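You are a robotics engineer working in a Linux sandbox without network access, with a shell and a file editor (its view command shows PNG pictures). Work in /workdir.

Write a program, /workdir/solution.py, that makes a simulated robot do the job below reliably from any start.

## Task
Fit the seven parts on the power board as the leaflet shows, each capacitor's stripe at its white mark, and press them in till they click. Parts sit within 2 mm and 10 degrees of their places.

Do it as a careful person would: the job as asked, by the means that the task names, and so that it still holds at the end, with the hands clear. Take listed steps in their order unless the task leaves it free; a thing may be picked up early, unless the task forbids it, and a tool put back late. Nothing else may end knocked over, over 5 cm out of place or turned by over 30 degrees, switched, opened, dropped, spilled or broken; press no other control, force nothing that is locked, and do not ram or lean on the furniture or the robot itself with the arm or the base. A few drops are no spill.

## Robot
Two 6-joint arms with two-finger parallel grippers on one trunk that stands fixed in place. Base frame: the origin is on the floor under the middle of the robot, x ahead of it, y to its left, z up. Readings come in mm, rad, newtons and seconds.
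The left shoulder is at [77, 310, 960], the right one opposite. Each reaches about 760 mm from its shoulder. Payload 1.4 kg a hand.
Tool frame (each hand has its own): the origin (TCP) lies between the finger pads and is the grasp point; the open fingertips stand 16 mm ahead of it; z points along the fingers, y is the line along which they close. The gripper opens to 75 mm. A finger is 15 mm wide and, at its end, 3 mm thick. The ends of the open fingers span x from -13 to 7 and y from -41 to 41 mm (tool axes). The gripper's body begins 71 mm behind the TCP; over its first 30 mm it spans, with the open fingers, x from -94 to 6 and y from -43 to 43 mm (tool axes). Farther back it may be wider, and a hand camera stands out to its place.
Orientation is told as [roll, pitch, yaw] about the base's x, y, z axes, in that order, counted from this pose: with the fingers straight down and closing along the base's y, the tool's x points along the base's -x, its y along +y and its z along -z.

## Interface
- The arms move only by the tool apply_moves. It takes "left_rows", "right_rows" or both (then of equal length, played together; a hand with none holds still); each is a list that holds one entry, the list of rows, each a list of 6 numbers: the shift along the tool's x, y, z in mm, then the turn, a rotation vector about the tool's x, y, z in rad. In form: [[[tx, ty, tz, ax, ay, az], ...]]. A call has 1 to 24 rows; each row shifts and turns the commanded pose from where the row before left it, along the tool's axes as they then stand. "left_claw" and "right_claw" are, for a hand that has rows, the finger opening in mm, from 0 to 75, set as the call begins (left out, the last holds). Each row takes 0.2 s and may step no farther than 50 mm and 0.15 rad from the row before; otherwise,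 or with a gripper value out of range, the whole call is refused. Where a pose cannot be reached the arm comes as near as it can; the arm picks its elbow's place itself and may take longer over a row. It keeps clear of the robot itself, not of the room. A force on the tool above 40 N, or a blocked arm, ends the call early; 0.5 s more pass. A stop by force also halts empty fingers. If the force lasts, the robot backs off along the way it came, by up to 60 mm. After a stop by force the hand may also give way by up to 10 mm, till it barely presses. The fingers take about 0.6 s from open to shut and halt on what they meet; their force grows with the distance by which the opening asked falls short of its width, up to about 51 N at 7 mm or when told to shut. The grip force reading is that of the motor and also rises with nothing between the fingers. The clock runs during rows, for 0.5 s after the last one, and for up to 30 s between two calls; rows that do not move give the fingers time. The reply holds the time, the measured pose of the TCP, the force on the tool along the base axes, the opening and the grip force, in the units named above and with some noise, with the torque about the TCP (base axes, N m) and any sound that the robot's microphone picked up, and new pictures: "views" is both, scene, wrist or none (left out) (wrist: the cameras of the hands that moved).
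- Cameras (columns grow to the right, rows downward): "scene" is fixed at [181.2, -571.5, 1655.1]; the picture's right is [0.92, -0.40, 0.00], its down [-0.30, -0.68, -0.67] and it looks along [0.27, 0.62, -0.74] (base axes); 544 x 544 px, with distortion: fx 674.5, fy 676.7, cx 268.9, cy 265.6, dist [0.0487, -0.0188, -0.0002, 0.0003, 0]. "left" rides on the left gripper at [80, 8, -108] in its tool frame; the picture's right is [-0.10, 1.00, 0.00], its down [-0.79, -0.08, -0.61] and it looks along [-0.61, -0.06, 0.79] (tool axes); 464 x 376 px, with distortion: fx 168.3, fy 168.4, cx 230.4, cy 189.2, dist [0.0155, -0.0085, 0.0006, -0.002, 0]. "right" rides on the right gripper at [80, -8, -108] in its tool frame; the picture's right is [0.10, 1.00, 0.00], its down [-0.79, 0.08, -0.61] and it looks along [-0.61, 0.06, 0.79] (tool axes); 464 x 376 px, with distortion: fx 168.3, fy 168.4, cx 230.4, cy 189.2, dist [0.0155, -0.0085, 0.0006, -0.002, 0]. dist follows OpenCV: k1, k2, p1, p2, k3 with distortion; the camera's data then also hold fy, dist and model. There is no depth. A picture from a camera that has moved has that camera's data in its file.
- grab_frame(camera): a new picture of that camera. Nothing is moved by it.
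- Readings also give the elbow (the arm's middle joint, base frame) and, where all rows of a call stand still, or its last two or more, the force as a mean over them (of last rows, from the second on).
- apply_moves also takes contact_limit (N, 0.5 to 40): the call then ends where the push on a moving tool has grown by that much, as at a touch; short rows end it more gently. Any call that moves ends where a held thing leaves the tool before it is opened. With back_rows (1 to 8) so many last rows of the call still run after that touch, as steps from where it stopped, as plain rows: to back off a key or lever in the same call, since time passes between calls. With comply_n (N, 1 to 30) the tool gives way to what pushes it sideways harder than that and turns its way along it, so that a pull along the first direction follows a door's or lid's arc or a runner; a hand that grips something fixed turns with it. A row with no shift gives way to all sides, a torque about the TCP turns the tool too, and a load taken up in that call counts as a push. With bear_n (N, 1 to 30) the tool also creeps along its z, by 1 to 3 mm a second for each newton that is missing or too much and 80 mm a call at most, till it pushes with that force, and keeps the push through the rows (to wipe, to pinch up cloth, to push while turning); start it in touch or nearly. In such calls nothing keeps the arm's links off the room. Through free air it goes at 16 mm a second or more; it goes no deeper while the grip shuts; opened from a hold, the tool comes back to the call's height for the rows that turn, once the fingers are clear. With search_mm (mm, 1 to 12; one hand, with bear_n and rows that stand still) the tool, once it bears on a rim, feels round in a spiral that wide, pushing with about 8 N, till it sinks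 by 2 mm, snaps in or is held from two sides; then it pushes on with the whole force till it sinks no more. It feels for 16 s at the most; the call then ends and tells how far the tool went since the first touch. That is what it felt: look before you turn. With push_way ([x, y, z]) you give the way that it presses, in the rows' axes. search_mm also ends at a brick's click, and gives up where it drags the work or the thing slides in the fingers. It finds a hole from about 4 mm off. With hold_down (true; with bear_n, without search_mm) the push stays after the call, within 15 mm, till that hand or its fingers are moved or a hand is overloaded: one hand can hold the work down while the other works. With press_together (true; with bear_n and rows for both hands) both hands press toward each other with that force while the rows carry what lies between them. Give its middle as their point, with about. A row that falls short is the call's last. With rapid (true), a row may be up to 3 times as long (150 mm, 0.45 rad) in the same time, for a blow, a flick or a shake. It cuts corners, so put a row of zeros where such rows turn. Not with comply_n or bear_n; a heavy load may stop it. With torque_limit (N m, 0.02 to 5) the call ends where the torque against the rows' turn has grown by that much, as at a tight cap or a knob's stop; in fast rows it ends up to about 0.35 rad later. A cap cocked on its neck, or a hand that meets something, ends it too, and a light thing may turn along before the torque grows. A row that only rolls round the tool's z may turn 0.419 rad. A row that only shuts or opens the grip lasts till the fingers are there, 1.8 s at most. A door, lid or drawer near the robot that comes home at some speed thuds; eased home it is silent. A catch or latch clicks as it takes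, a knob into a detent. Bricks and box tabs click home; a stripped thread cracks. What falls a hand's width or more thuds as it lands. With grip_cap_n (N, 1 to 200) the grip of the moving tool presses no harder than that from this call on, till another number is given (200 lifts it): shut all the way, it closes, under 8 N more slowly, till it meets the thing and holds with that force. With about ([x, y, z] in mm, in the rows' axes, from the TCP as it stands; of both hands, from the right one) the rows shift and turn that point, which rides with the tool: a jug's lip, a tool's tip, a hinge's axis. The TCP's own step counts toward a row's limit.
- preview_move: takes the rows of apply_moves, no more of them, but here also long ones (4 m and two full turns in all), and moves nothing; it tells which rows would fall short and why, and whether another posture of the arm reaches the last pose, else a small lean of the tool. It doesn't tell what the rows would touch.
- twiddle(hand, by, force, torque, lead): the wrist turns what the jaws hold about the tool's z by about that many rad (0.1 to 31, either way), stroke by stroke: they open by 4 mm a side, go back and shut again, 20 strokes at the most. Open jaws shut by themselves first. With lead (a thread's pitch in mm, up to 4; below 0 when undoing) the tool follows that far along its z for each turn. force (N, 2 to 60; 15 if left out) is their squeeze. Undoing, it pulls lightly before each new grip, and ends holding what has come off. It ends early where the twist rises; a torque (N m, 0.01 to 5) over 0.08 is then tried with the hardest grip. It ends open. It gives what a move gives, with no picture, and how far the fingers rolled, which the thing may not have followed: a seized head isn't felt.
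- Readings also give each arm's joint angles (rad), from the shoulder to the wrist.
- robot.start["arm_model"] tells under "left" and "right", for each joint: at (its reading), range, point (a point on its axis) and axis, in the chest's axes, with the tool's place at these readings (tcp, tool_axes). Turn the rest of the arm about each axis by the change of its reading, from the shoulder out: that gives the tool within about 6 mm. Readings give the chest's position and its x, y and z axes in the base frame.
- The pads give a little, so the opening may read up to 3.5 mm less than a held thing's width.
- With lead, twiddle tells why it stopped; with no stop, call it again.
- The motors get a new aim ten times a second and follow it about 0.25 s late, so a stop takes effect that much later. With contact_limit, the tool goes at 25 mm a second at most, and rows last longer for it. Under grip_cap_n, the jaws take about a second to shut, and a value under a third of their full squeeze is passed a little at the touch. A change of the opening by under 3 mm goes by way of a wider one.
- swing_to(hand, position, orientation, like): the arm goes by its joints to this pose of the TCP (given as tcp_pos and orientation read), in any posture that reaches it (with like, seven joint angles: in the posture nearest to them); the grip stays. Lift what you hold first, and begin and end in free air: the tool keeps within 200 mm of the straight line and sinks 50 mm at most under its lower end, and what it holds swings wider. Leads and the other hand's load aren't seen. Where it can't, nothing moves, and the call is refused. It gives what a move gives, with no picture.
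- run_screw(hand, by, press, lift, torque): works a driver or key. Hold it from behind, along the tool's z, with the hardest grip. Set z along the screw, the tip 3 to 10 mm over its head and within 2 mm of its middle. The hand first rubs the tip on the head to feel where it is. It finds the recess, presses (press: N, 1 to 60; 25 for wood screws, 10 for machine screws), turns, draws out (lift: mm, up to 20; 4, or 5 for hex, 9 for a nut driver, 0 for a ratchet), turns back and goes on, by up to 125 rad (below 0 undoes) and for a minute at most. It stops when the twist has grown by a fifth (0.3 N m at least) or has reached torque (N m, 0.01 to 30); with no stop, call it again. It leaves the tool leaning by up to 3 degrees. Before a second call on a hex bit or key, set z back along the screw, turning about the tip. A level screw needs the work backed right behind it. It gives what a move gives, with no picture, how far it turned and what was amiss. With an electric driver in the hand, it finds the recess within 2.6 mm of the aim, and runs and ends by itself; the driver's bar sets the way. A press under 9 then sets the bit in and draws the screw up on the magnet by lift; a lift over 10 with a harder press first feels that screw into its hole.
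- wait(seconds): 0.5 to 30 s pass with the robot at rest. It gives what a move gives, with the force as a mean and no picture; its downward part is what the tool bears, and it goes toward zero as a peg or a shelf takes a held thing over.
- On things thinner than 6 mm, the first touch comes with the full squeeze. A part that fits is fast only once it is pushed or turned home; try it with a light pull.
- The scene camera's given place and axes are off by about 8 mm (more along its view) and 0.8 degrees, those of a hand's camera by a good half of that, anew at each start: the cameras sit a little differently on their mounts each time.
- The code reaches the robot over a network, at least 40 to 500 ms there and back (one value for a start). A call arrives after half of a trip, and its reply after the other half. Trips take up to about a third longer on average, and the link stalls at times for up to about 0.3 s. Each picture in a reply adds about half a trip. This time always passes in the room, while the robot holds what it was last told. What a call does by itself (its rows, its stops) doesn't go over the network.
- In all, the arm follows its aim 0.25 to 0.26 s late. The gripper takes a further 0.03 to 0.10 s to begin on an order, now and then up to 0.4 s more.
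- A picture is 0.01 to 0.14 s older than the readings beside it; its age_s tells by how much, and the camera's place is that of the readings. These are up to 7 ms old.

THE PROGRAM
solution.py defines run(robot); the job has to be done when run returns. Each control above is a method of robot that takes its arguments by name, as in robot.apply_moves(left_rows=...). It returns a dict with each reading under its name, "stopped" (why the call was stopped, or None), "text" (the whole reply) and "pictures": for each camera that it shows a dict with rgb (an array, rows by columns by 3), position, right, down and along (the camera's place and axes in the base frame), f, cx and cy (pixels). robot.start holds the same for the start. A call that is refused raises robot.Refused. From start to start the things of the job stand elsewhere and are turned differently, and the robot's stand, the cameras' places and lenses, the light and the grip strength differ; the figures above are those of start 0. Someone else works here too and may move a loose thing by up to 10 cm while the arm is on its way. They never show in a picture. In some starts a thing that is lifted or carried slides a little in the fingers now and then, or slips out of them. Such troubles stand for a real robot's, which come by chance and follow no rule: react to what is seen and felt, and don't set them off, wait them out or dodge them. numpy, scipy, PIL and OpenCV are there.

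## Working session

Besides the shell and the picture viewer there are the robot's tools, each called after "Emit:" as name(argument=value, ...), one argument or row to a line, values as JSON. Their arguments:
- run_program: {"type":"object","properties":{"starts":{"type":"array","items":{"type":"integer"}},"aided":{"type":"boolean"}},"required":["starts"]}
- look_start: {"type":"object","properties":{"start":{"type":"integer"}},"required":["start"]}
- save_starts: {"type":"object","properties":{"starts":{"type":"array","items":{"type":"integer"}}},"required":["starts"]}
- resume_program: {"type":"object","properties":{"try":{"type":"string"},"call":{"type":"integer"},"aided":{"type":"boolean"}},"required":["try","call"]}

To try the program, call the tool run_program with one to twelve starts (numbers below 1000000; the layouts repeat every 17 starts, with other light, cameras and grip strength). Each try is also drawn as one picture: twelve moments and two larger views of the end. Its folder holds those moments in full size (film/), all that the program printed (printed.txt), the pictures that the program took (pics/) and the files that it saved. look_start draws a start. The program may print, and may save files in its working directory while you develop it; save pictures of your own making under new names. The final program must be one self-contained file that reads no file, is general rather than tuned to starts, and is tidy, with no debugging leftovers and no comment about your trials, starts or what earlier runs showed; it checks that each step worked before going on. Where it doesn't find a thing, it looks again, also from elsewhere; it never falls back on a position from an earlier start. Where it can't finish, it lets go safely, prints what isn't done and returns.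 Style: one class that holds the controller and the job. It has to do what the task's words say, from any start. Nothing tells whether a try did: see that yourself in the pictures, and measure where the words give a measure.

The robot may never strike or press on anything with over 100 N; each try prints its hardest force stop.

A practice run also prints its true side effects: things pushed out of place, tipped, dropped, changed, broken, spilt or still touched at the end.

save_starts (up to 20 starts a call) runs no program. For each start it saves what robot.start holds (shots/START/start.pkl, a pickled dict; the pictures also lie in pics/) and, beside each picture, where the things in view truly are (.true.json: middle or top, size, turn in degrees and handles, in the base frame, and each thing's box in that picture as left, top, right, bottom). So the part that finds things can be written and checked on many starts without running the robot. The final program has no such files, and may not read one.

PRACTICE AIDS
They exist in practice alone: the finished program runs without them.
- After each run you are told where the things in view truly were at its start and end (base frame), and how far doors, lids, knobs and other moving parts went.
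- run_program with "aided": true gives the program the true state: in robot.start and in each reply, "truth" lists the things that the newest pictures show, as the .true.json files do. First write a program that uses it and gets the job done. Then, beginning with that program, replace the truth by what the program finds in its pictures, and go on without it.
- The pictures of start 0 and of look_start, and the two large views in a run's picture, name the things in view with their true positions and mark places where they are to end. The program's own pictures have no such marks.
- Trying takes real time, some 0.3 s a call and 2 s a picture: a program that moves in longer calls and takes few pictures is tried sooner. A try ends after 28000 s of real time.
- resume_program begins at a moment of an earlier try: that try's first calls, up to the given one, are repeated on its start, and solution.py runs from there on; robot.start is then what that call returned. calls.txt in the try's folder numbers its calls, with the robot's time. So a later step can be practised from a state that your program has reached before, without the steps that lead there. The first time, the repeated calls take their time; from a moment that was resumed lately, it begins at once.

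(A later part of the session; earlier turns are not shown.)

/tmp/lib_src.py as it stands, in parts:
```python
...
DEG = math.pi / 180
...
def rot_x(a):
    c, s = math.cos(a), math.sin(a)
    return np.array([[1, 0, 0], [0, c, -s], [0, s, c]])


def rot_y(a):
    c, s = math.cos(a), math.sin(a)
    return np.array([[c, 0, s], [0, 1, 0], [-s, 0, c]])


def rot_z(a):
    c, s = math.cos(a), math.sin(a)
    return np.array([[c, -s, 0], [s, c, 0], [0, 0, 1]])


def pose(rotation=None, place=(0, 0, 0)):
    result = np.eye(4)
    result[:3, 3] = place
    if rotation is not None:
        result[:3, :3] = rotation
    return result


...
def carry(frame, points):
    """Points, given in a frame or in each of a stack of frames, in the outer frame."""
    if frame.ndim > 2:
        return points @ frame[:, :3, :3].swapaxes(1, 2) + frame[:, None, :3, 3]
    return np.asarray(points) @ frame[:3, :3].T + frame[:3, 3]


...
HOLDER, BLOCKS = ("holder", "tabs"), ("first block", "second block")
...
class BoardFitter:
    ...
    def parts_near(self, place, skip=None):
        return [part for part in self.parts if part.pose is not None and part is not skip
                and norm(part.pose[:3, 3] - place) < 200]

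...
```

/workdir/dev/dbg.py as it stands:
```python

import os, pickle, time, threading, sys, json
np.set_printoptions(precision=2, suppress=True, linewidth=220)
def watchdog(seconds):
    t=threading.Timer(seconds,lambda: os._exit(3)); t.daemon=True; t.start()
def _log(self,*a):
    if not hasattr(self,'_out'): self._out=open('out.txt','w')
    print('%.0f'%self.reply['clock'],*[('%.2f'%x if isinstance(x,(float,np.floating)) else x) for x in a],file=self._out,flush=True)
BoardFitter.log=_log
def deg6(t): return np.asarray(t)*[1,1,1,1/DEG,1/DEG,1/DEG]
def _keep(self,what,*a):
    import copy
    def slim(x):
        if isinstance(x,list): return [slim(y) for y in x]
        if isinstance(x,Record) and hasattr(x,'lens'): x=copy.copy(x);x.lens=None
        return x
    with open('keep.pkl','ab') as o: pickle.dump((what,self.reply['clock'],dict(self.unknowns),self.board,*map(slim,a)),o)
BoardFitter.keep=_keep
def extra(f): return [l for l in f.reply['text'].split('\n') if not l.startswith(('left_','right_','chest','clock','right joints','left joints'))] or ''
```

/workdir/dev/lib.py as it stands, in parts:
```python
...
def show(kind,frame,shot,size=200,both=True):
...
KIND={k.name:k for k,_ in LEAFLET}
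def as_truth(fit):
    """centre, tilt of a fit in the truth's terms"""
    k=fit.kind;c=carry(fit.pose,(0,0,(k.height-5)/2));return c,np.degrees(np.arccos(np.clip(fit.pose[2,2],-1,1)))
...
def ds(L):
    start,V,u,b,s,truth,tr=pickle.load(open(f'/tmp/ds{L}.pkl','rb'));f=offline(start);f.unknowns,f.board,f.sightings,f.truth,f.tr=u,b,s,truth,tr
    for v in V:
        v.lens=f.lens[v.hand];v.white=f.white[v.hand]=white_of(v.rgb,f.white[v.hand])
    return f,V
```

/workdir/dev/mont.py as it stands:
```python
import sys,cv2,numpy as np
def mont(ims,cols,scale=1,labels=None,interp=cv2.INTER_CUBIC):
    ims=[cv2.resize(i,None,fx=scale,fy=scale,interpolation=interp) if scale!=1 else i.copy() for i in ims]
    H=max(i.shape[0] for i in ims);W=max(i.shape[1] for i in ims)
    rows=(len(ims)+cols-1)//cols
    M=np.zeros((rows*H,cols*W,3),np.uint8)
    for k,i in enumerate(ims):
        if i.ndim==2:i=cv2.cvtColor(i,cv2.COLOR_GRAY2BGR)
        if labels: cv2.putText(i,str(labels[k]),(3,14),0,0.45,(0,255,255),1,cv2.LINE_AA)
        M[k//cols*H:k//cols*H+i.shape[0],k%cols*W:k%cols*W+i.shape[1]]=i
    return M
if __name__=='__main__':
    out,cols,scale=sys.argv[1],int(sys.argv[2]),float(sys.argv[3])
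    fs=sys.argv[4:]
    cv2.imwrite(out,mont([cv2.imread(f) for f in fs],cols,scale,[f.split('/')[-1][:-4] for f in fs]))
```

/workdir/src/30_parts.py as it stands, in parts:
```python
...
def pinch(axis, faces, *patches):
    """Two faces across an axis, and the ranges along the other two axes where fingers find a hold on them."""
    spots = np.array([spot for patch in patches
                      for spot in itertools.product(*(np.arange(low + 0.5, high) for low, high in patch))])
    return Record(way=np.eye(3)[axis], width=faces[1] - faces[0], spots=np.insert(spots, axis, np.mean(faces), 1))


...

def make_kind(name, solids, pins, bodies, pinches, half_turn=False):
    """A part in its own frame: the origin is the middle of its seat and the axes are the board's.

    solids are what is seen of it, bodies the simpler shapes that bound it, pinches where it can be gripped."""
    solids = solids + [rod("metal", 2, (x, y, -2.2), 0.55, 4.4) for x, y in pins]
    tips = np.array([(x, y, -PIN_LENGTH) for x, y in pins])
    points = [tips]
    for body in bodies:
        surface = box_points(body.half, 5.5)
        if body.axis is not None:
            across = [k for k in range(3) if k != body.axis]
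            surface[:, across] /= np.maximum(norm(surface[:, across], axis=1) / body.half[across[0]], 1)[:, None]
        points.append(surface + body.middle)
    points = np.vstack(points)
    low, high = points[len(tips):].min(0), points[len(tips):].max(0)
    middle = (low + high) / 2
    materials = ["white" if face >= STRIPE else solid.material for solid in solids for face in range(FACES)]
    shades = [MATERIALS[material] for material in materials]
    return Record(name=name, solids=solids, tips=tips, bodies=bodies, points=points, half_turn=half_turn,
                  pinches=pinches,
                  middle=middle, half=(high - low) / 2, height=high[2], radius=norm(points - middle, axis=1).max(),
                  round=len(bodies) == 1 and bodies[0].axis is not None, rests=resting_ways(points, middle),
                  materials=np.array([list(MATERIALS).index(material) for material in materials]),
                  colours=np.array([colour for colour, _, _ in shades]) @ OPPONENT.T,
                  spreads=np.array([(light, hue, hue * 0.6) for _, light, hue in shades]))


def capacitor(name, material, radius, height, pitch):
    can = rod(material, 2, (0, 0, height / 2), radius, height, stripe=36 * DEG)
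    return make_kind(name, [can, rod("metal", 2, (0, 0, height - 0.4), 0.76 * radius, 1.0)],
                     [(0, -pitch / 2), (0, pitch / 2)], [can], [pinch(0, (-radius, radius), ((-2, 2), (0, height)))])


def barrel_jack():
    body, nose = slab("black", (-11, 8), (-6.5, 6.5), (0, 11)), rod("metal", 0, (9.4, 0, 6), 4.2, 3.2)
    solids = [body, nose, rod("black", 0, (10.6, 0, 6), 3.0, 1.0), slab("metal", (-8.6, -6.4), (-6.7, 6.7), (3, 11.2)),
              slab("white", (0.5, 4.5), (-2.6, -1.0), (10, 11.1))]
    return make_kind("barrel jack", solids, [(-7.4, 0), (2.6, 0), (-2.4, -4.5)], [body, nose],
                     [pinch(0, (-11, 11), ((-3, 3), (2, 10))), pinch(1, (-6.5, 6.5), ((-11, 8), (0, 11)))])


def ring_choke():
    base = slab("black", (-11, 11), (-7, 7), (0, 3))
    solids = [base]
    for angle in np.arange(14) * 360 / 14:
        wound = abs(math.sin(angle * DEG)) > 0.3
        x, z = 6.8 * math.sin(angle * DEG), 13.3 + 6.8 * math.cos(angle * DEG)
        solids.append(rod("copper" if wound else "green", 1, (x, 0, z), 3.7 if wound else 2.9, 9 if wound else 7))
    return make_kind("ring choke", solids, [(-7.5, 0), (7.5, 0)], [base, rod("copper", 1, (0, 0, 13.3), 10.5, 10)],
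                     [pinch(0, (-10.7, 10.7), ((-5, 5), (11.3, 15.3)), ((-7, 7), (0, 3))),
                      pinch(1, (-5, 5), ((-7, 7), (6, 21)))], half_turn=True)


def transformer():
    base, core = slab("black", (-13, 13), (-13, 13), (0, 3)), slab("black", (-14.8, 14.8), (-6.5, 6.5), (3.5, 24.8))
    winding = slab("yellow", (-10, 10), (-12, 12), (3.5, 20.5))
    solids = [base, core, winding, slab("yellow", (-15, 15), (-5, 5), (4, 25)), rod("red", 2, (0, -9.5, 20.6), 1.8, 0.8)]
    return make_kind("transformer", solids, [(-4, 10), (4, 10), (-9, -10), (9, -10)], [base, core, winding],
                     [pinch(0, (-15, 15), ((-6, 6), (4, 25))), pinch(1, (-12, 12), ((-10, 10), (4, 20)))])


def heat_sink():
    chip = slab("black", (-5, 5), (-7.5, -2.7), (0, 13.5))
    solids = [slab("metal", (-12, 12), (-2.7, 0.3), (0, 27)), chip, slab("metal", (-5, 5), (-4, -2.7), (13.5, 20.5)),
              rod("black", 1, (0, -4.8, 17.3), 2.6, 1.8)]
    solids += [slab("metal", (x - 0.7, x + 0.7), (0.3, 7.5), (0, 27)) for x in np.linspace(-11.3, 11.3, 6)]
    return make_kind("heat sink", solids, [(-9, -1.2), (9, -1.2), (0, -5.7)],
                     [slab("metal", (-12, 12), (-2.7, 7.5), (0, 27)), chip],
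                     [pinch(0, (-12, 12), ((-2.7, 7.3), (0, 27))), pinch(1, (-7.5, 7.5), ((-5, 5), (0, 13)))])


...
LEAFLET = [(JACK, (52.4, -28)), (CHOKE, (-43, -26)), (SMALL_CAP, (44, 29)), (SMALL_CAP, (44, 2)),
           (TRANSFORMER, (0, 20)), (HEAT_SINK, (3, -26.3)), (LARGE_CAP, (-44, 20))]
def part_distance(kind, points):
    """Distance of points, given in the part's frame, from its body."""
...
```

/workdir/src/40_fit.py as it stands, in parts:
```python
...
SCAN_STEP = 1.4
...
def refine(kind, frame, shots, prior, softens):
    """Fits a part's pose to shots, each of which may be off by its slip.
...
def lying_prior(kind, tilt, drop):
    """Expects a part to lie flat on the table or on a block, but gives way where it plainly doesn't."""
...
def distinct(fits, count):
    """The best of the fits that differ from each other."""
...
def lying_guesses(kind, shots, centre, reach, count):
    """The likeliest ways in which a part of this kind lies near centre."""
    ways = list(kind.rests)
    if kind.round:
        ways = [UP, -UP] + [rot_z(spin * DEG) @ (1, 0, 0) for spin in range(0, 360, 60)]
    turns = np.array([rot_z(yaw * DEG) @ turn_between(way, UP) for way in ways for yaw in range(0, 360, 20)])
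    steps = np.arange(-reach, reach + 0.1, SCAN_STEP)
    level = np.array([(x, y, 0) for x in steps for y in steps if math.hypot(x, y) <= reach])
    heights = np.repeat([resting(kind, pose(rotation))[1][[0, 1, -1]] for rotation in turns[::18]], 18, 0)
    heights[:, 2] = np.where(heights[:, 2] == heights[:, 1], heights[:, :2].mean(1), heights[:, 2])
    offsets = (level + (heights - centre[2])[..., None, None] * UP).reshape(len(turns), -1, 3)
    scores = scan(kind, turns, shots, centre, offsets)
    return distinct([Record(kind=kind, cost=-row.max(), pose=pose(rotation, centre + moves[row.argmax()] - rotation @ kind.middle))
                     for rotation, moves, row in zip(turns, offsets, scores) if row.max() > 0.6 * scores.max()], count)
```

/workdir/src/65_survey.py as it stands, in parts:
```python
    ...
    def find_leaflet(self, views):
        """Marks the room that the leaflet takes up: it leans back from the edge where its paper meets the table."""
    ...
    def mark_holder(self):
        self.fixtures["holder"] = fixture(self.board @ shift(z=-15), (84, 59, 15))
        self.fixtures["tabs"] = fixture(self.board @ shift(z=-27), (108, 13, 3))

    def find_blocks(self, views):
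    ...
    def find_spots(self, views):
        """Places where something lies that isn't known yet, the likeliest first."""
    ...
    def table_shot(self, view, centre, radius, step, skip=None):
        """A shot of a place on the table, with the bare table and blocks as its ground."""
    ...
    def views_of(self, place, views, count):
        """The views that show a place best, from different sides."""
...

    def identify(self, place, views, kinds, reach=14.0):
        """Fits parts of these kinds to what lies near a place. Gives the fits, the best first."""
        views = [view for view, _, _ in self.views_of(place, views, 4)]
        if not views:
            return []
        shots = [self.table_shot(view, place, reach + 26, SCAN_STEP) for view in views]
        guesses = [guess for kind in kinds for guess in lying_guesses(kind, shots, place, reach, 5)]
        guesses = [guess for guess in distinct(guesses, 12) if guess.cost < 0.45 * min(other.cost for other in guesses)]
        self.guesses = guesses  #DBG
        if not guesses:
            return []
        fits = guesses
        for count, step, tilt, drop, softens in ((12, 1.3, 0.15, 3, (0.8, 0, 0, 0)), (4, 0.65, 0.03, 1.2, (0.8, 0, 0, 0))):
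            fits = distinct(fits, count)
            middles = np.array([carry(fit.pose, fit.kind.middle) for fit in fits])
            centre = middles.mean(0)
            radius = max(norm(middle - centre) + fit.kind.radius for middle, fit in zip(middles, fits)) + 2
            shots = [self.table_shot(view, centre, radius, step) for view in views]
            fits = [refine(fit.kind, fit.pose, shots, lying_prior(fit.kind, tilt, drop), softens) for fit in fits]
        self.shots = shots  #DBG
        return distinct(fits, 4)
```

View /tmp/m.png

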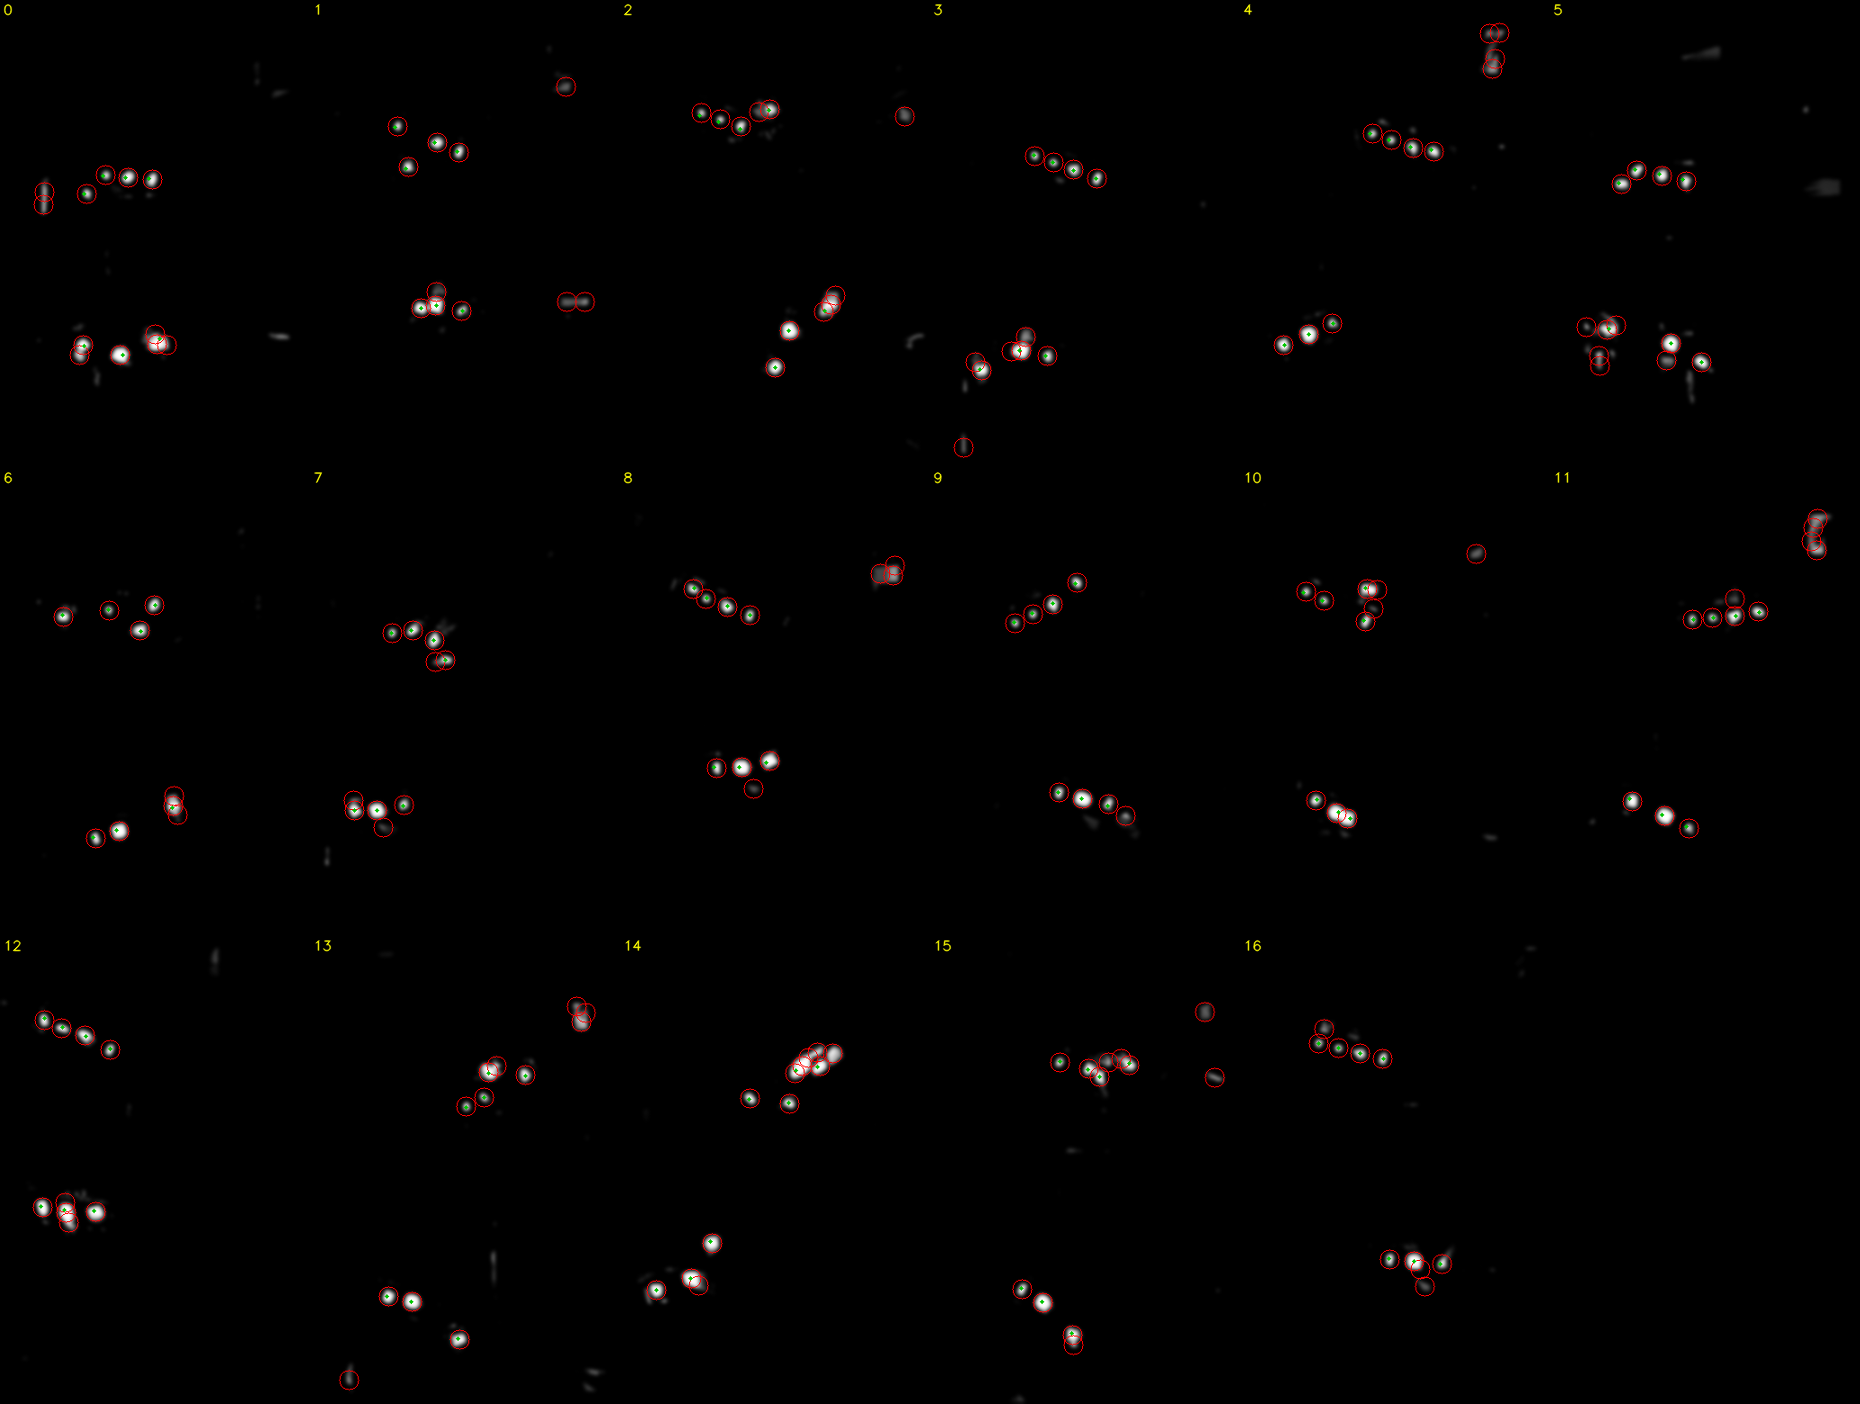

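```bash
cd /workdir; python3 - <<'EOF'
p='src/30_parts.py';s=open(p).read()
s=s.replace('''def make_kind(name, solids, pins, bodies, pinches, half_turn=False):
    """A part in its own frame: the origin is the middle of its seat and the axes are the board's.

    solids are what is seen of it, bodies the simpler shapes that bound it, pinches where it can be gripped."""''','''def flips(centre, *turns):
    """Turns of a part about a point in it, each given as degrees about its x, y and z."""
    return [pose(None, centre) @ pose(rot_x(x * DEG) @ rot_y(y * DEG) @ rot_z(z * DEG)) @ inv(pose(None, centre))
            for x, y, z in turns]


def make_kind(name, solids, pins, bodies, pinches, twins, half_turn=False):
    """A part in its own frame: the origin is the middle of its seat and the axes are the board's.

    solids are what is seen of it, bodies the simpler shapes that bound it, pinches where it can be gripped,
    twins the turns after which it looks much the same."""''')
s=s.replace("                  pinches=pinches,\n","                  pinches=pinches, twins=twins,\n")
s=s.replace('''[can], [pinch(0, (-radius, radius), ((-2, 2), (0, height)))])''','''[can], [pinch(0, (-radius, radius), ((-2, 2), (0, height)))],
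                     flips(can.middle, (0, 180, 0), *((0, 0, spin) for spin in range(60, 360, 60))))''')
s=s.replace('''pinch(1, (-6.5, 6.5), ((-11, 8), (0, 11)))])''','''pinch(1, (-6.5, 6.5), ((-11, 8), (0, 11)))],
                     flips((0, 0, 5.7), (90, 0, 0), (180, 0, 0), (270, 0, 0), (0, 0, 180)))''')
s=s.replace('''pinch(1, (-5, 5), ((-7, 7), (6, 21)))], half_turn=True)''','''pinch(1, (-5, 5), ((-7, 7), (6, 21)))], flips((0, 0, 12), (0, 180, 0)), half_turn=True)''')
s=s.replace('''pinch(1, (-12, 12), ((-10, 10), (4, 20)))])''','''pinch(1, (-12, 12), ((-10, 10), (4, 20)))],
                     flips((0, 0, 12), (0, 0, 180)))''')
s=s.replace('''pinch(1, (-7.5, 7.5), ((-5, 5), (0, 13)))])''','''pinch(1, (-7.5, 7.5), ((-5, 5), (0, 13)))],
                     flips((0, 2.4, 13.5), (180, 0, 0), (0, 180, 0), (0, 0, 180)))''')
open(p,'w').write(s)
p='src/65_survey.py';s=open(p).read()
a=s.index("    def identify(")
s=s[:a]+'''    def polish(self, fits, views, step, tilt, drop, skip=None):
        """Refines guesses at what lies in one place, all on the same shots."""
        middles = np.array([carry(fit.pose, fit.kind.middle) for fit in fits])
        centre = middles.mean(0)
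        radius = max(norm(middle - centre) + fit.kind.radius for middle, fit in zip(middles, fits)) + 2
        shots = [self.table_shot(view, centre, radius, step, skip) for view in views]
        self.shots = shots  #DBG
        return [refine(fit.kind, fit.pose, shots, lying_prior(fit.kind, tilt, drop), (0.8, 0, 0, 0)) for fit in fits]

    def identify(self, place, views, kinds, reach=12.0):
        """Fits parts of these kinds to what lies near a place. Gives the fits, the best first."""
        views = [view for view, _, _ in self.views_of(place, views, 4)]
        shots = [self.table_shot(view, place, reach + 26, SCAN_STEP) for view in views]
        guesses = distinct([guess for kind in kinds if views for guess in lying_guesses(kind, shots, place, reach, 5)], 10)
        if not guesses:
            return []
        fits = distinct(self.polish([guess for guess in guesses if guess.cost < 0.4 * guesses[0].cost], views, 1.3, 0.15, 3), 3)
        best = fits[0]
        twins = [Record(kind=best.kind, pose=best.pose @ twin) for twin in best.kind.twins]
        fits = distinct(fits + self.polish(twins, views, 1.3, 0.15, 3), 4)
        return distinct(self.polish(fits, views, 0.65, 0.03, 1.2), 4)

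    def name_spots(self, spots, views):
        """Finds out which of the missing parts lie at these spots."""
        for spot in spots:
            missing = [part for part in self.parts if self.is_missing(part)]
            if not missing or any(part_distance(part.kind, carry(inv(part.pose), spot.place)) < 7
                                  for part in self.parts_near(spot.place)):
                continue
            fits = self.identify(spot.place, views, {part.kind.name: part.kind for part in missing}.values())
            self.log("spot", spot.place, spot.strength, [(fit.kind.name, int(fit.cost), round(fit.miss, 2), int(fit.area)) for fit in fits])  #DBG
            if fits and fits[0].miss < 0.45 and fits[0].cost < -0.1 * fits[0].area:
                part = next(part for part in missing if part.kind is fits[0].kind)
                part.pose, part.views = fits[0].pose, views
                part.fits, part.shots = fits, self.shots  #DBG

    def is_missing(self, part):
        return part.pose is None and not any(held and held.part is part for held in self.held.values())

'''
open(p,'w').write(s)
p='src/40_fit.py';s=open(p).read()
s=s.replace("if row.max() > 0.6 * scores.max()], count)","if row.max() > max(0.6 * scores.max(), 5)], count)")
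open(p,'w').write(s)
EOF
cd dev; cat > t29.py <<'EOF'
from lib import *
Ls=list(map(int,sys.argv[1:]));ims=[];lab=[]
for L in Ls:
    f,V=ds(L);V=[v for v in V if not(L==14 and v.n>51)];W=[v for v in V if v.tag!='close'];f.mark_holder();f.find_leaflet(W[2:8]+W[-8:]);f.find_blocks(W[-14:]+W[2:8])
    off=np.mean([f.fixtures[n].pose[:3,3]-min((x['centre'] for k,x in f.tr.items() if 'block' in k),key=lambda c:norm(f.fixtures[n].pose[:3,3]-c)) for n in BLOCKS],0)*(1,1,0)
    f.parts=[Record(kind=k,place=p,pose=None) for k,p in LEAFLET];C=[v for v in V if v.tag=='close'];t=time.time();logs=[];f.log=lambda *a:logs.append(a)
    f.name_spots(f.find_spots(C),V);print(L,'%.0fs'%(time.time()-t),len(logs),'tries')
    for p in f.parts:
        if p.pose is None: print(L,'BAD',p.kind.name,'NONE',*logs,sep='\n   ');continue
        b=p.fits[0];cc,tilt=as_truth(b);x=min([x for x in f.truth if x['name']==p.kind.name],key=lambda x:norm(cc-off-x['centre']));c=x['centre']+off
        ok=abs(tilt-x['tilt'])<12 and norm(cc-c)<10
        print(L,'ok ' if ok else 'BAD',x['name'][:7],x['tilt'],'|',cc-c,'t%.0f'%tilt,'miss %.2f'%b.miss,'c/a %.2f'%(b.cost/b.area),[(g.kind.name[:2],int(g.cost),int(as_truth(g)[1])) for g in p.fits[:3]])
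        if not ok or b.miss>.25:
            for s,sl in list(zip(p.shots,b.slips))[:3]: ims+=show(b.kind,pose(None,sl)@b.pose,s,215,False);lab.append(f'{L} {x["name"][:5]}')
    out=[]
    for p in f.parts:
        if p.pose is not None:
            for s in p.shots: s.view=None
            out.append((p.kind.name,p.fits[0].pose,p.fits[0].slips,p.shots))
    pickle.dump((out,f.fixtures,f.board,f.unknowns),open(f'/tmp/fit{L}.pkl','wb'))
if ims: cv2.imwrite(f'/tmp/m{Ls[0]}.png',mont(ims,9,1,lab))
EOF
(export OMP_NUM_THREADS=1; timeout 550 python3 t29.py 0 1 2 3 4 5 6 7 8 > /tmp/o1.txt & timeout 550 python3 t29.py 9 10 11 12 13 14 15 16 > /tmp/o2.txt; wait); cat /tmp/o1.txt /tmp/o2.txt | grep -c ok;  cat /tmp/o1.txt /tmp/o2.txt | grep -v " ok " | cut -c1-200; grep -h "ok.*\(heat\|barrel\)" /tmp/o1.txt /tmp/o2.txt | cut -c1-200
```

```text
113
0 21s 7 tries
1 22s 7 tries
2 23s 8 tries
2 BAD heat si 90 | [  9.43 -11.88  -3.99] t115 miss 0.33 c/a -0.44 [('he', -2181, 114), ('he', -1915, 103), ('he', -1801, 77)]
3 27s 7 tries
4 22s 7 tries
5 21s 7 tries
6 25s 7 tries
6 BAD heat si 108 | [ 3.07 -5.   -1.07] t70 miss 0.15 c/a -1.10 [('he', -7969, 70), ('he', -7819, 108), ('he', -5991, 89)]
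7 22s 12 tries
7
   BAD
   barrel jack
   NONE
   ('spot', array([318., 240., 784.]), np.float64(0.9988464117050171), [('transformer', -16654, np.float64(0.21), 9210), ('transformer', -16516, np.float64(0.22), 9207), ('heat sink', -11191, np.float
   ('spot', array([268., 240., 784.]), np.float64(0.982390820980072), [('ring choke', -7160, np.float64(0.19), 5959), ('ring choke', -5628, np.float64(0.33), 5474), ('ring choke', -5594, np.float64(0.
   ('spot', array([ 446., -138.,  784.]), np.float64(0.9685279726982117), [('large capacitor', -11907, np.float64(0.13), 7879), ('large capacitor', -11426, np.float64(0.16), 7961), ('large capacitor',
   ('spot', array([ 398., -160.,  784.]), np.float64(0.9326052665710449), [('small capacitor', -4081, np.float64(0.11), 3698), ('small capacitor', -4064, np.float64(0.12), 3679), ('small capacitor', -
   ('spot', array([378., 226., 784.]), np.float64(0.8816174268722534), [('heat sink', -3297, np.float64(0.08), 5234), ('heat sink', -2452, np.float64(0.22), 5245), ('heat sink', -2136, np.float64(0.26
   ('spot', array([470., -94., 772.]), np.float64(0.8464488983154297), [])
   ('spot', array([ 352., -154.,  784.]), np.float64(0.8042131662368774), [('small capacitor', -4054, np.float64(0.13), 3439), ('small capacitor', -3792, np.float64(0.17), 3437), ('small capacitor', -
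   ('spot', array([350., 286., 772.]), np.float64(0.5832390785217285), [])
   ('spot', array([422., 204., 772.]), np.float64(0.4247451722621918), [])
   ('spot', array([266., 218., 772.]), np.float64(0.4219045639038086), [])
   ('spot', array([426., 246., 772.]), np.float64(0.40670469403266907), [])
   ('spot', array([330., 276., 772.]), np.float64(0.39714354276657104), [])
8 22s 7 tries
9 20s 7 tries
10 27s 7 tries
11 27s 7 tries
12 31s 12 tries
12
   BAD
   ring choke
   NONE
   ('spot', array([ 358., -300.,  784.]), np.float64(0.9652928709983826), [('large capacitor', -8831, np.float64(0.15), 7508), ('large capacitor', -8802, np.float64(0.16), 7526), ('large capacitor', -
   ('spot', array([ 268., -334.,  784.]), np.float64(0.9194421768188477), [('small capacitor', -4852, np.float64(0.11), 3687), ('small capacitor', -4810, np.float64(0.11), 3720), ('small capacitor', -
   ('spot', array([ 414., -268.,  784.]), np.float64(0.8762220740318298), [('barrel jack', -3972, np.float64(0.12), 3321), ('barrel jack', -3699, np.float64(0.19), 3316), ('barrel jack', -3612, np.flo
   ('spot', array([ 306., -316.,  784.]), np.float64(0.8751957416534424), [('small capacitor', -4522, np.float64(0.15), 3529), ('small capacitor', -4395, np.float64(0.17), 3492), ('small capacitor', -
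   ('spot', array([310., 134., 772.]), np.float64(0.8496153950691223), [('heat sink', -3041, np.float64(0.64), 4350), ('heat sink', -3030, np.float64(0.71), 4339), ('heat sink', -2621, np.float64(0.67
   ('spot', array([238.,  42., 772.]), np.float64(0.8348950147628784), [])
   ('spot', array([276., -22., 772.]), np.float64(0.7851812692539962), [])
   ('spot', array([232., 130., 772.]), np.float64(0.6072396636009216), [])
   ('spot', array([228.,  84., 784.]), np.float64(0.5902108550071716), [])
   ('spot', array([240.,  64., 784.]), np.float64(0.49354639649391174), [])
   ('spot', array([308., 156., 772.]), np.float64(0.48561224341392517), [('heat sink', -814, np.float64(0.3), 3567), ('heat sink', -686, np.float64(0.28), 3394), ('heat sink', -680, np.float64(0.48), 
   ('spot', array([242., 108., 784.]), np.float64(0.46099546551704407), [])
12
   BAD
   transformer
   NONE
   ('spot', array([ 358., -300.,  784.]), np.float64(0.9652928709983826), [('large capacitor', -8831, np.float64(0.15), 7508), ('large capacitor', -8802, np.float64(0.16), 7526), ('large capacitor', -
   ('spot', array([ 268., -334.,  784.]), np.float64(0.9194421768188477), [('small capacitor', -4852, np.float64(0.11), 3687), ('small capacitor', -4810, np.float64(0.11), 3720), ('small capacitor', -
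   ('spot', array([ 414., -268.,  784.]), np.float64(0.8762220740318298), [('barrel jack', -3972, np.float64(0.12), 3321), ('barrel jack', -3699, np.float64(0.19), 3316), ('barrel jack', -3612, np.flo
   ('spot', array([ 306., -316.,  784.]), np.float64(0.8751957416534424), [('small capacitor', -4522, np.float64(0.15), 3529), ('small capacitor', -4395, np.float64(0.17), 3492), ('small capacitor', -
   ('spot', array([310., 134., 772.]), np.float64(0.8496153950691223), [('heat sink', -3041, np.float64(0.64), 4350), ('heat sink', -3030, np.float64(0.71), 4339), ('heat sink', -2621, np.float64(0.67
   ('spot', array([238.,  42., 772.]), np.float64(0.8348950147628784), [])
   ('spot', array([276., -22., 772.]), np.float64(0.7851812692539962), [])
   ('spot', array([232., 130., 772.]), np.float64(0.6072396636009216), [])
   ('spot', array([228.,  84., 784.]), np.float64(0.5902108550071716), [])
   ('spot', array([240.,  64., 784.]), np.float64(0.49354639649391174), [])
   ('spot', array([308., 156., 772.]), np.float64(0.48561224341392517), [('heat sink', -814, np.float64(0.3), 3567), ('heat sink', -686, np.float64(0.28), 3394), ('heat sink', -680, np.float64(0.48), 
   ('spot', array([242., 108., 784.]), np.float64(0.46099546551704407), [])
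12 BAD heat si 90 | [-67.87  46.19  -9.08] t101 miss 0.30 c/a -0.23 [('he', -814, 101), ('he', -686, 82), ('he', -680, 88)]
13 22s 7 tries
13 BAD large c 122 | [-2.87 -5.72 -2.88] t59 miss 0.13 c/a -0.88 [('la', -6173, 58), ('la', -6117, 121), ('la', -6104, 121)]
14 19s 10 tries
14
   BAD
   barrel jack
   NONE
   ('spot', array([ 574., -232.,  784.]), np.float64(0.999605119228363), [('large capacitor', -2199, np.float64(0.15), 3569), ('large capacitor', -2178, np.float64(0.14), 3590), ('large capacitor', -2
   ('spot', array([ 644., -256.,  772.]), np.float64(0.9980177283287048), [('heat sink', -682, np.float64(0.17), 1706), ('heat sink', -635, np.float64(0.2), 1716), ('heat sink', -590, np.float64(0.23)
   ('spot', array([250., 266., 784.]), np.float64(0.9926114082336426), [('ring choke', -3909, np.float64(0.17), 4633), ('ring choke', -3041, np.float64(0.28), 4658), ('ring choke', -2754, np.float64(0
   ('spot', array([ 546., -150.,  772.]), np.float64(0.9257679581642151), [('small capacitor', -2327, np.float64(0.14), 3038), ('small capacitor', -2325, np.float64(0.13), 3021), ('small capacitor', -
   ('spot', array([ 458., -160.,  784.]), np.float64(0.9207068681716919), [('small capacitor', -4745, np.float64(0.11), 3707), ('small capacitor', -4656, np.float64(0.12), 3716), ('small capacitor', -
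   ('spot', array([ 588., -250.,  784.]), np.float64(0.8909099698066711), [])
   ('spot', array([ 610., -264.,  772.]), np.float64(0.8502489328384399), [])
   ('spot', array([384., 268., 772.]), np.float64(0.7988426685333252), [])
   ('spot', array([ 758., -284.,  772.]), np.float64(0.7607851978083601), [])
   ('spot', array([ 776., -298.,  772.]), np.float64(0.7384333437311983), [])
14
   BAD
   transformer
   NONE
   ('spot', array([ 574., -232.,  784.]), np.float64(0.999605119228363), [('large capacitor', -2199, np.float64(0.15), 3569), ('large capacitor', -2178, np.float64(0.14), 3590), ('large capacitor', -2
   ('spot', array([ 644., -256.,  772.]), np.float64(0.9980177283287048), [('heat sink', -682, np.float64(0.17), 1706), ('heat sink', -635, np.float64(0.2), 1716), ('heat sink', -590, np.float64(0.23)
   ('spot', array([250., 266., 784.]), np.float64(0.9926114082336426), [('ring choke', -3909, np.float64(0.17), 4633), ('ring choke', -3041, np.float64(0.28), 4658), ('ring choke', -2754, np.float64(0
   ('spot', array([ 546., -150.,  772.]), np.float64(0.9257679581642151), [('small capacitor', -2327, np.float64(0.14), 3038), ('small capacitor', -2325, np.float64(0.13), 3021), ('small capacitor', -
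   ('spot', array([ 458., -160.,  784.]), np.float64(0.9207068681716919), [('small capacitor', -4745, np.float64(0.11), 3707), ('small capacitor', -4656, np.float64(0.12), 3716), ('small capacitor', -
   ('spot', array([ 588., -250.,  784.]), np.float64(0.8909099698066711), [])
   ('spot', array([ 610., -264.,  772.]), np.float64(0.8502489328384399), [])
   ('spot', array([384., 268., 772.]), np.float64(0.7988426685333252), [])
   ('spot', array([ 758., -284.,  772.]), np.float64(0.7607851978083601), [])
   ('spot', array([ 776., -298.,  772.]), np.float64(0.7384333437311983), [])
14 BAD heat si 108 | [ 250.81 -398.02    9.1 ] t62 miss 0.17 c/a -0.40 [('he', -682, 62), ('he', -635, 82), ('he', -590, 101)]
15 22s 12 tries
15
   BAD
   small capacitor
   NONE
   ('spot', array([420., 294., 784.]), np.float64(0.9992240071296692), [('transformer', -17782, np.float64(0.24), 9806), ('transformer', -17656, np.float64(0.25), 9810), ('heat sink', -10420, np.float
   ('spot', array([486., 366., 784.]), np.float64(0.9841625094413757), [('heat sink', -7492, np.float64(0.16), 7410), ('heat sink', -5192, np.float64(0.4), 7318), ('heat sink', -5127, np.float64(0.4),
   ('spot', array([ 522., -226.,  784.]), np.float64(0.9520348310470581), [('large capacitor', -7352, np.float64(0.61), 7570), ('large capacitor', -7309, np.float64(0.63), 7580), ('large capacitor', -
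   ('spot', array([ 546., -208.,  784.]), np.float64(0.9518639445304871), [('large capacitor', -10702, np.float64(0.17), 6563), ('large capacitor', -9708, np.float64(0.27), 6563), ('large capacitor', 
   ('spot', array([ 612., -234.,  772.]), np.float64(0.9473876953125), [('barrel jack', -2596, np.float64(0.16), 3339), ('barrel jack', -2575, np.float64(0.16), 3328), ('barrel jack', -2534, np.float6
   ('spot', array([374., 264., 784.]), np.float64(0.8831741809844971), [('ring choke', -4746, np.float64(0.3), 4417), ('ring choke', -2835, np.float64(0.56), 4606)])
   ('spot', array([ 458., -240.,  784.]), np.float64(0.8139114379882812), [('small capacitor', -3394, np.float64(0.16), 3049), ('small capacitor', -3163, np.float64(0.21), 3037), ('small capacitor', -
   ('spot', array([488., 388., 772.]), np.float64(0.5866034626960754), [])
   ('spot', array([ 566., -240.,  772.]), np.float64(0.5766708850860596), [])
   ('spot', array([ 594., -248.,  772.]), np.float64(0.45713430643081665), [])
   ('spot', array([ 802., -206.,  772.]), np.float64(0.4196360789616661), [])
   ('spot', array([ 780., -354.,  772.]), np.float64(0.3736266016960144), [])
16 22s 7 tries
0 ok  barrel  0 | [ 5.52  0.71 -0.6 ] t1 miss 0.23 c/a -1.21 [('ba', -2823, 1), ('ba', -2644, 96), ('ba', -2615, 176)]
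0 ok  heat si 108 | [-3.29  2.82 -1.1 ] t108 miss 0.36 c/a -0.44 [('he', -2136, 108), ('he', -2017, 72), ('he', -1653, 74)]
1 ok  barrel  0 | [ 4.67  0.22 -1.65] t1 miss 0.14 c/a -1.06 [('ba', -4054, 1), ('ba', -3713, 93), ('ba', -3697, 178)]
1 ok  heat si 0 | [-2.98  1.44 -0.12] t1 miss 0.10 c/a -1.03 [('he', -7282, 0), ('he', -5279, 177), ('he', -5216, 176)]
2 ok  barrel  90 | [ 4.05 -6.45 -1.11] t91 miss 0.09 c/a -0.66 [('ba', -2137, 90), ('ba', -1907, 89), ('ba', -1889, 3)]
3 ok  barrel  0 | [ 0.82 -0.9  -1.74] t3 miss 0.13 c/a -1.25 [('ba', -4442, 2), ('ba', -3951, 90), ('ba', -3938, 173)]
3 ok  heat si 0 | [2.41 0.84 0.16] t1 miss 0.08 c/a -0.72 [('he', -4114, 0), ('he', -3167, 178), ('he', -2554, 93)]
4 ok  barrel  0 | [ 3.87  2.45 -2.4 ] t2 miss 0.27 c/a -0.93 [('ba', -3469, 1), ('ba', -3227, 92), ('ba', -3178, 89)]
4 ok  heat si 0 | [-0.85  0.14 -0.67] t1 miss 0.14 c/a -0.84 [('he', -5107, 0), ('he', -4020, 177), ('he', -3457, 178)]
5 ok  barrel  35 | [ 3.57  3.13 -3.03] t25 miss 0.16 c/a -1.19 [('ba', -4358, 24), ('ba', -4185, 59), ('ba', -4143, 119)]
5 ok  heat si 108 | [-2.02 -1.42  0.07] t108 miss 0.06 c/a -0.71 [('he', -4893, 108), ('he', -4719, 72), ('he', -3866, 106)]
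6 ok  barrel  0 | [-2.58 -3.34 -0.26] t1 miss 0.15 c/a -1.03 [('ba', -3581, 0), ('ba', -3281, 177), ('ba', -3257, 87)]
7 ok  heat si 0 | [ 0.38 -0.84 -0.6 ] t0 miss 0.08 c/a -0.63 [('he', -3297, 0), ('he', -2452, 176), ('he', -2136, 7)]
8 ok  barrel  0 | [-0.15 -1.11 -1.36] t2 miss 0.12 c/a -1.36 [('ba', -4888, 1), ('ba', -4489, 90), ('ba', -4450, 177)]
8 ok  heat si 90 | [ 5.05 -1.87  0.26] t90 miss 0.18 c/a -0.83 [('he', -4742, 89), ('he', -3690, 89), ('he', -3614, 90)]
9 ok  barrel  90 | [ 0.67 -1.49 -1.22] t91 miss 0.12 c/a -1.14 [('ba', -3673, 90), ('ba', -3398, 89), ('ba', -3271, 3)]
9 ok  heat si 0 | [ 1.68 -0.43 -1.03] t1 miss 0.11 c/a -0.91 [('he', -6185, 0), ('he', -4950, 179), ('he', -4687, 3)]
10 ok  barrel  0 | [ 4.38  0.67 -1.76] t1 miss 0.14 c/a -1.14 [('ba', -4348, 1), ('ba', -4013, 178), ('ba', -3902, 96)]
10 ok  heat si 90 | [-5.03  2.1   1.04] t91 miss 0.12 c/a -0.89 [('he', -4922, 91), ('he', -4093, 88), ('he', -3962, 93)]
11 ok  barrel  90 | [-1.15 -4.71 -2.78] t94 miss 0.16 c/a -1.29 [('ba', -5270, 93), ('ba', -4915, 84), ('ba', -4714, 4)]
11 ok  heat si 0 | [ 6.95  1.81 -0.25] t1 miss 0.10 c/a -0.80 [('he', -5321, 0), ('he', -3831, 179), ('he', -3414, 8)]
12 ok  barrel  0 | [-1.9   0.36 -0.51] t1 miss 0.12 c/a -1.20 [('ba', -3972, 1), ('ba', -3699, 176), ('ba', -3612, 90)]
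13 ok  barrel  0 | [-0.79 -3.98 -0.27] t1 miss 0.12 c/a -0.94 [('ba', -2675, 0), ('ba', -2422, 89), ('ba', -2417, 178)]
13 ok  heat si 90 | [-1.93  0.87  0.5 ] t90 miss 0.16 c/a -1.21 [('he', -8301, 90), ('he', -7891, 89), ('he', -5600, 87)]
   ('spot', array([250., 266., 784.]), np.float64(0.9926114082336426), [('ring choke', -3909, np.float64(0.17), 4633), ('ring choke', -3041, np.float64(0.28), 4658), ('ring choke', -2754, np.float64(0
   ('spot', array([250., 266., 784.]), np.float64(0.9926114082336426), [('ring choke', -3909, np.float64(0.17), 4633), ('ring choke', -3041, np.float64(0.28), 4658), ('ring choke', -2754, np.float64(0
15 ok  barrel  180 | [-1.53  0.54  0.08] t175 miss 0.16 c/a -0.78 [('ba', -2596, 175), ('ba', -2575, 3), ('ba', -2534, 87)]
15 ok  heat si 90 | [1.13 1.14 0.48] t88 miss 0.16 c/a -1.01 [('he', -7492, 88), ('he', -5192, 89), ('he', -5127, 90)]
16 ok  barrel  0 | [ 0.02 -2.08 -1.54] t2 miss 0.11 c/a -1.08 [('ba', -4092, 1), ('ba', -3647, 92), ('ba', -3633, 177)]
16 ok  heat si 0 | [ 2.13  0.75 -0.04] t1 miss 0.09 c/a -0.96 [('he', -6296, 0), ('he', -4705, 179), ('he', -4653, 177)]
```

```bash
cd /workdir/dev; python3 - <<'EOF'
import json,glob
seen={}
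for f in glob.glob('/workdir/shots/16/pics/*.true.json'):
    for t in json.load(open(f))['things']: seen[t['name']]=t
for t in seen.values(): print({k:v for k,v in t.items() if k!='box'})
EOF
cat > t42.py <<'EOF'
from lib import *
name=sys.argv[1];ims=[];lab=[]
for L in map(int,sys.argv[2:]):
    for n,T,sl,S in pickle.load(open(f'/tmp/fit{L}.pkl','rb'))[0]:
        if n.startswith(name):
            for s,d in list(zip(S,sl))[:2]:
                a,b=show(KIND[n],pose(None,d)@T,s,250);ims+=[a,b];lab+=[str(L),'']
cv2.imwrite('/tmp/m.png',mont(ims,8,1,lab))
EOF
python3 t42.py barrel 1 2 3 8 9 11 15 5
```

```text
{'name': 'barrel jack', 'centre': [494.0, -244.0, 779.0], 'size': [22.0, 13.0, 16.0], 'yaw': -76.0, 'tilt': 0, 'foot_top_z': [771.0, 787.0]}
{'name': 'ring choke', 'centre': [507.0, 200.0, 786.0], 'size': [22.0, 14.0, 29.0], 'yaw': -84.0, 'tilt': 0, 'foot_top_z': [771.0, 800.0]}
{'name': 'small capacitor', 'centre': [394.0, -268.0, 785.0], 'size': [13.0, 13.0, 26.0], 'yaw': 14.0, 'tilt': 0, 'foot_top_z': [771.0, 798.0]}
{'name': 'transformer', 'centre': [562.0, 205.0, 786.0], 'size': [30.0, 26.0, 30.0], 'yaw': -84.0, 'tilt': 0, 'foot_top_z': [771.0, 801.0]}
{'name': 'heat sink', 'centre': [621.0, 211.0, 788.0], 'size': [24.0, 15.0, 32.0], 'yaw': -84.0, 'tilt': 0, 'foot_top_z': [771.0, 804.0]}
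{'name': 'large capacitor', 'centre': [443.0, -256.0, 790.0], 'size': [22.0, 22.0, 36.0], 'yaw': -166.0, 'tilt': 0, 'foot_top_z': [771.0, 808.0]}
{'name': 'right parts block', 'centre': [423.0, -261.0, 768.0], 'size': [56.0, 200.0, 16.0], 'yaw': -76.0, 'tilt': 0, 'foot_top_z': [760.0, 776.0]}
{'name': 'left parts block', 'centre': [562.0, 205.0, 768.0], 'size': [56.0, 200.0, 16.0], 'yaw': -84.0, 'tilt': 0, 'foot_top_z': [760.0, 776.0]}
```

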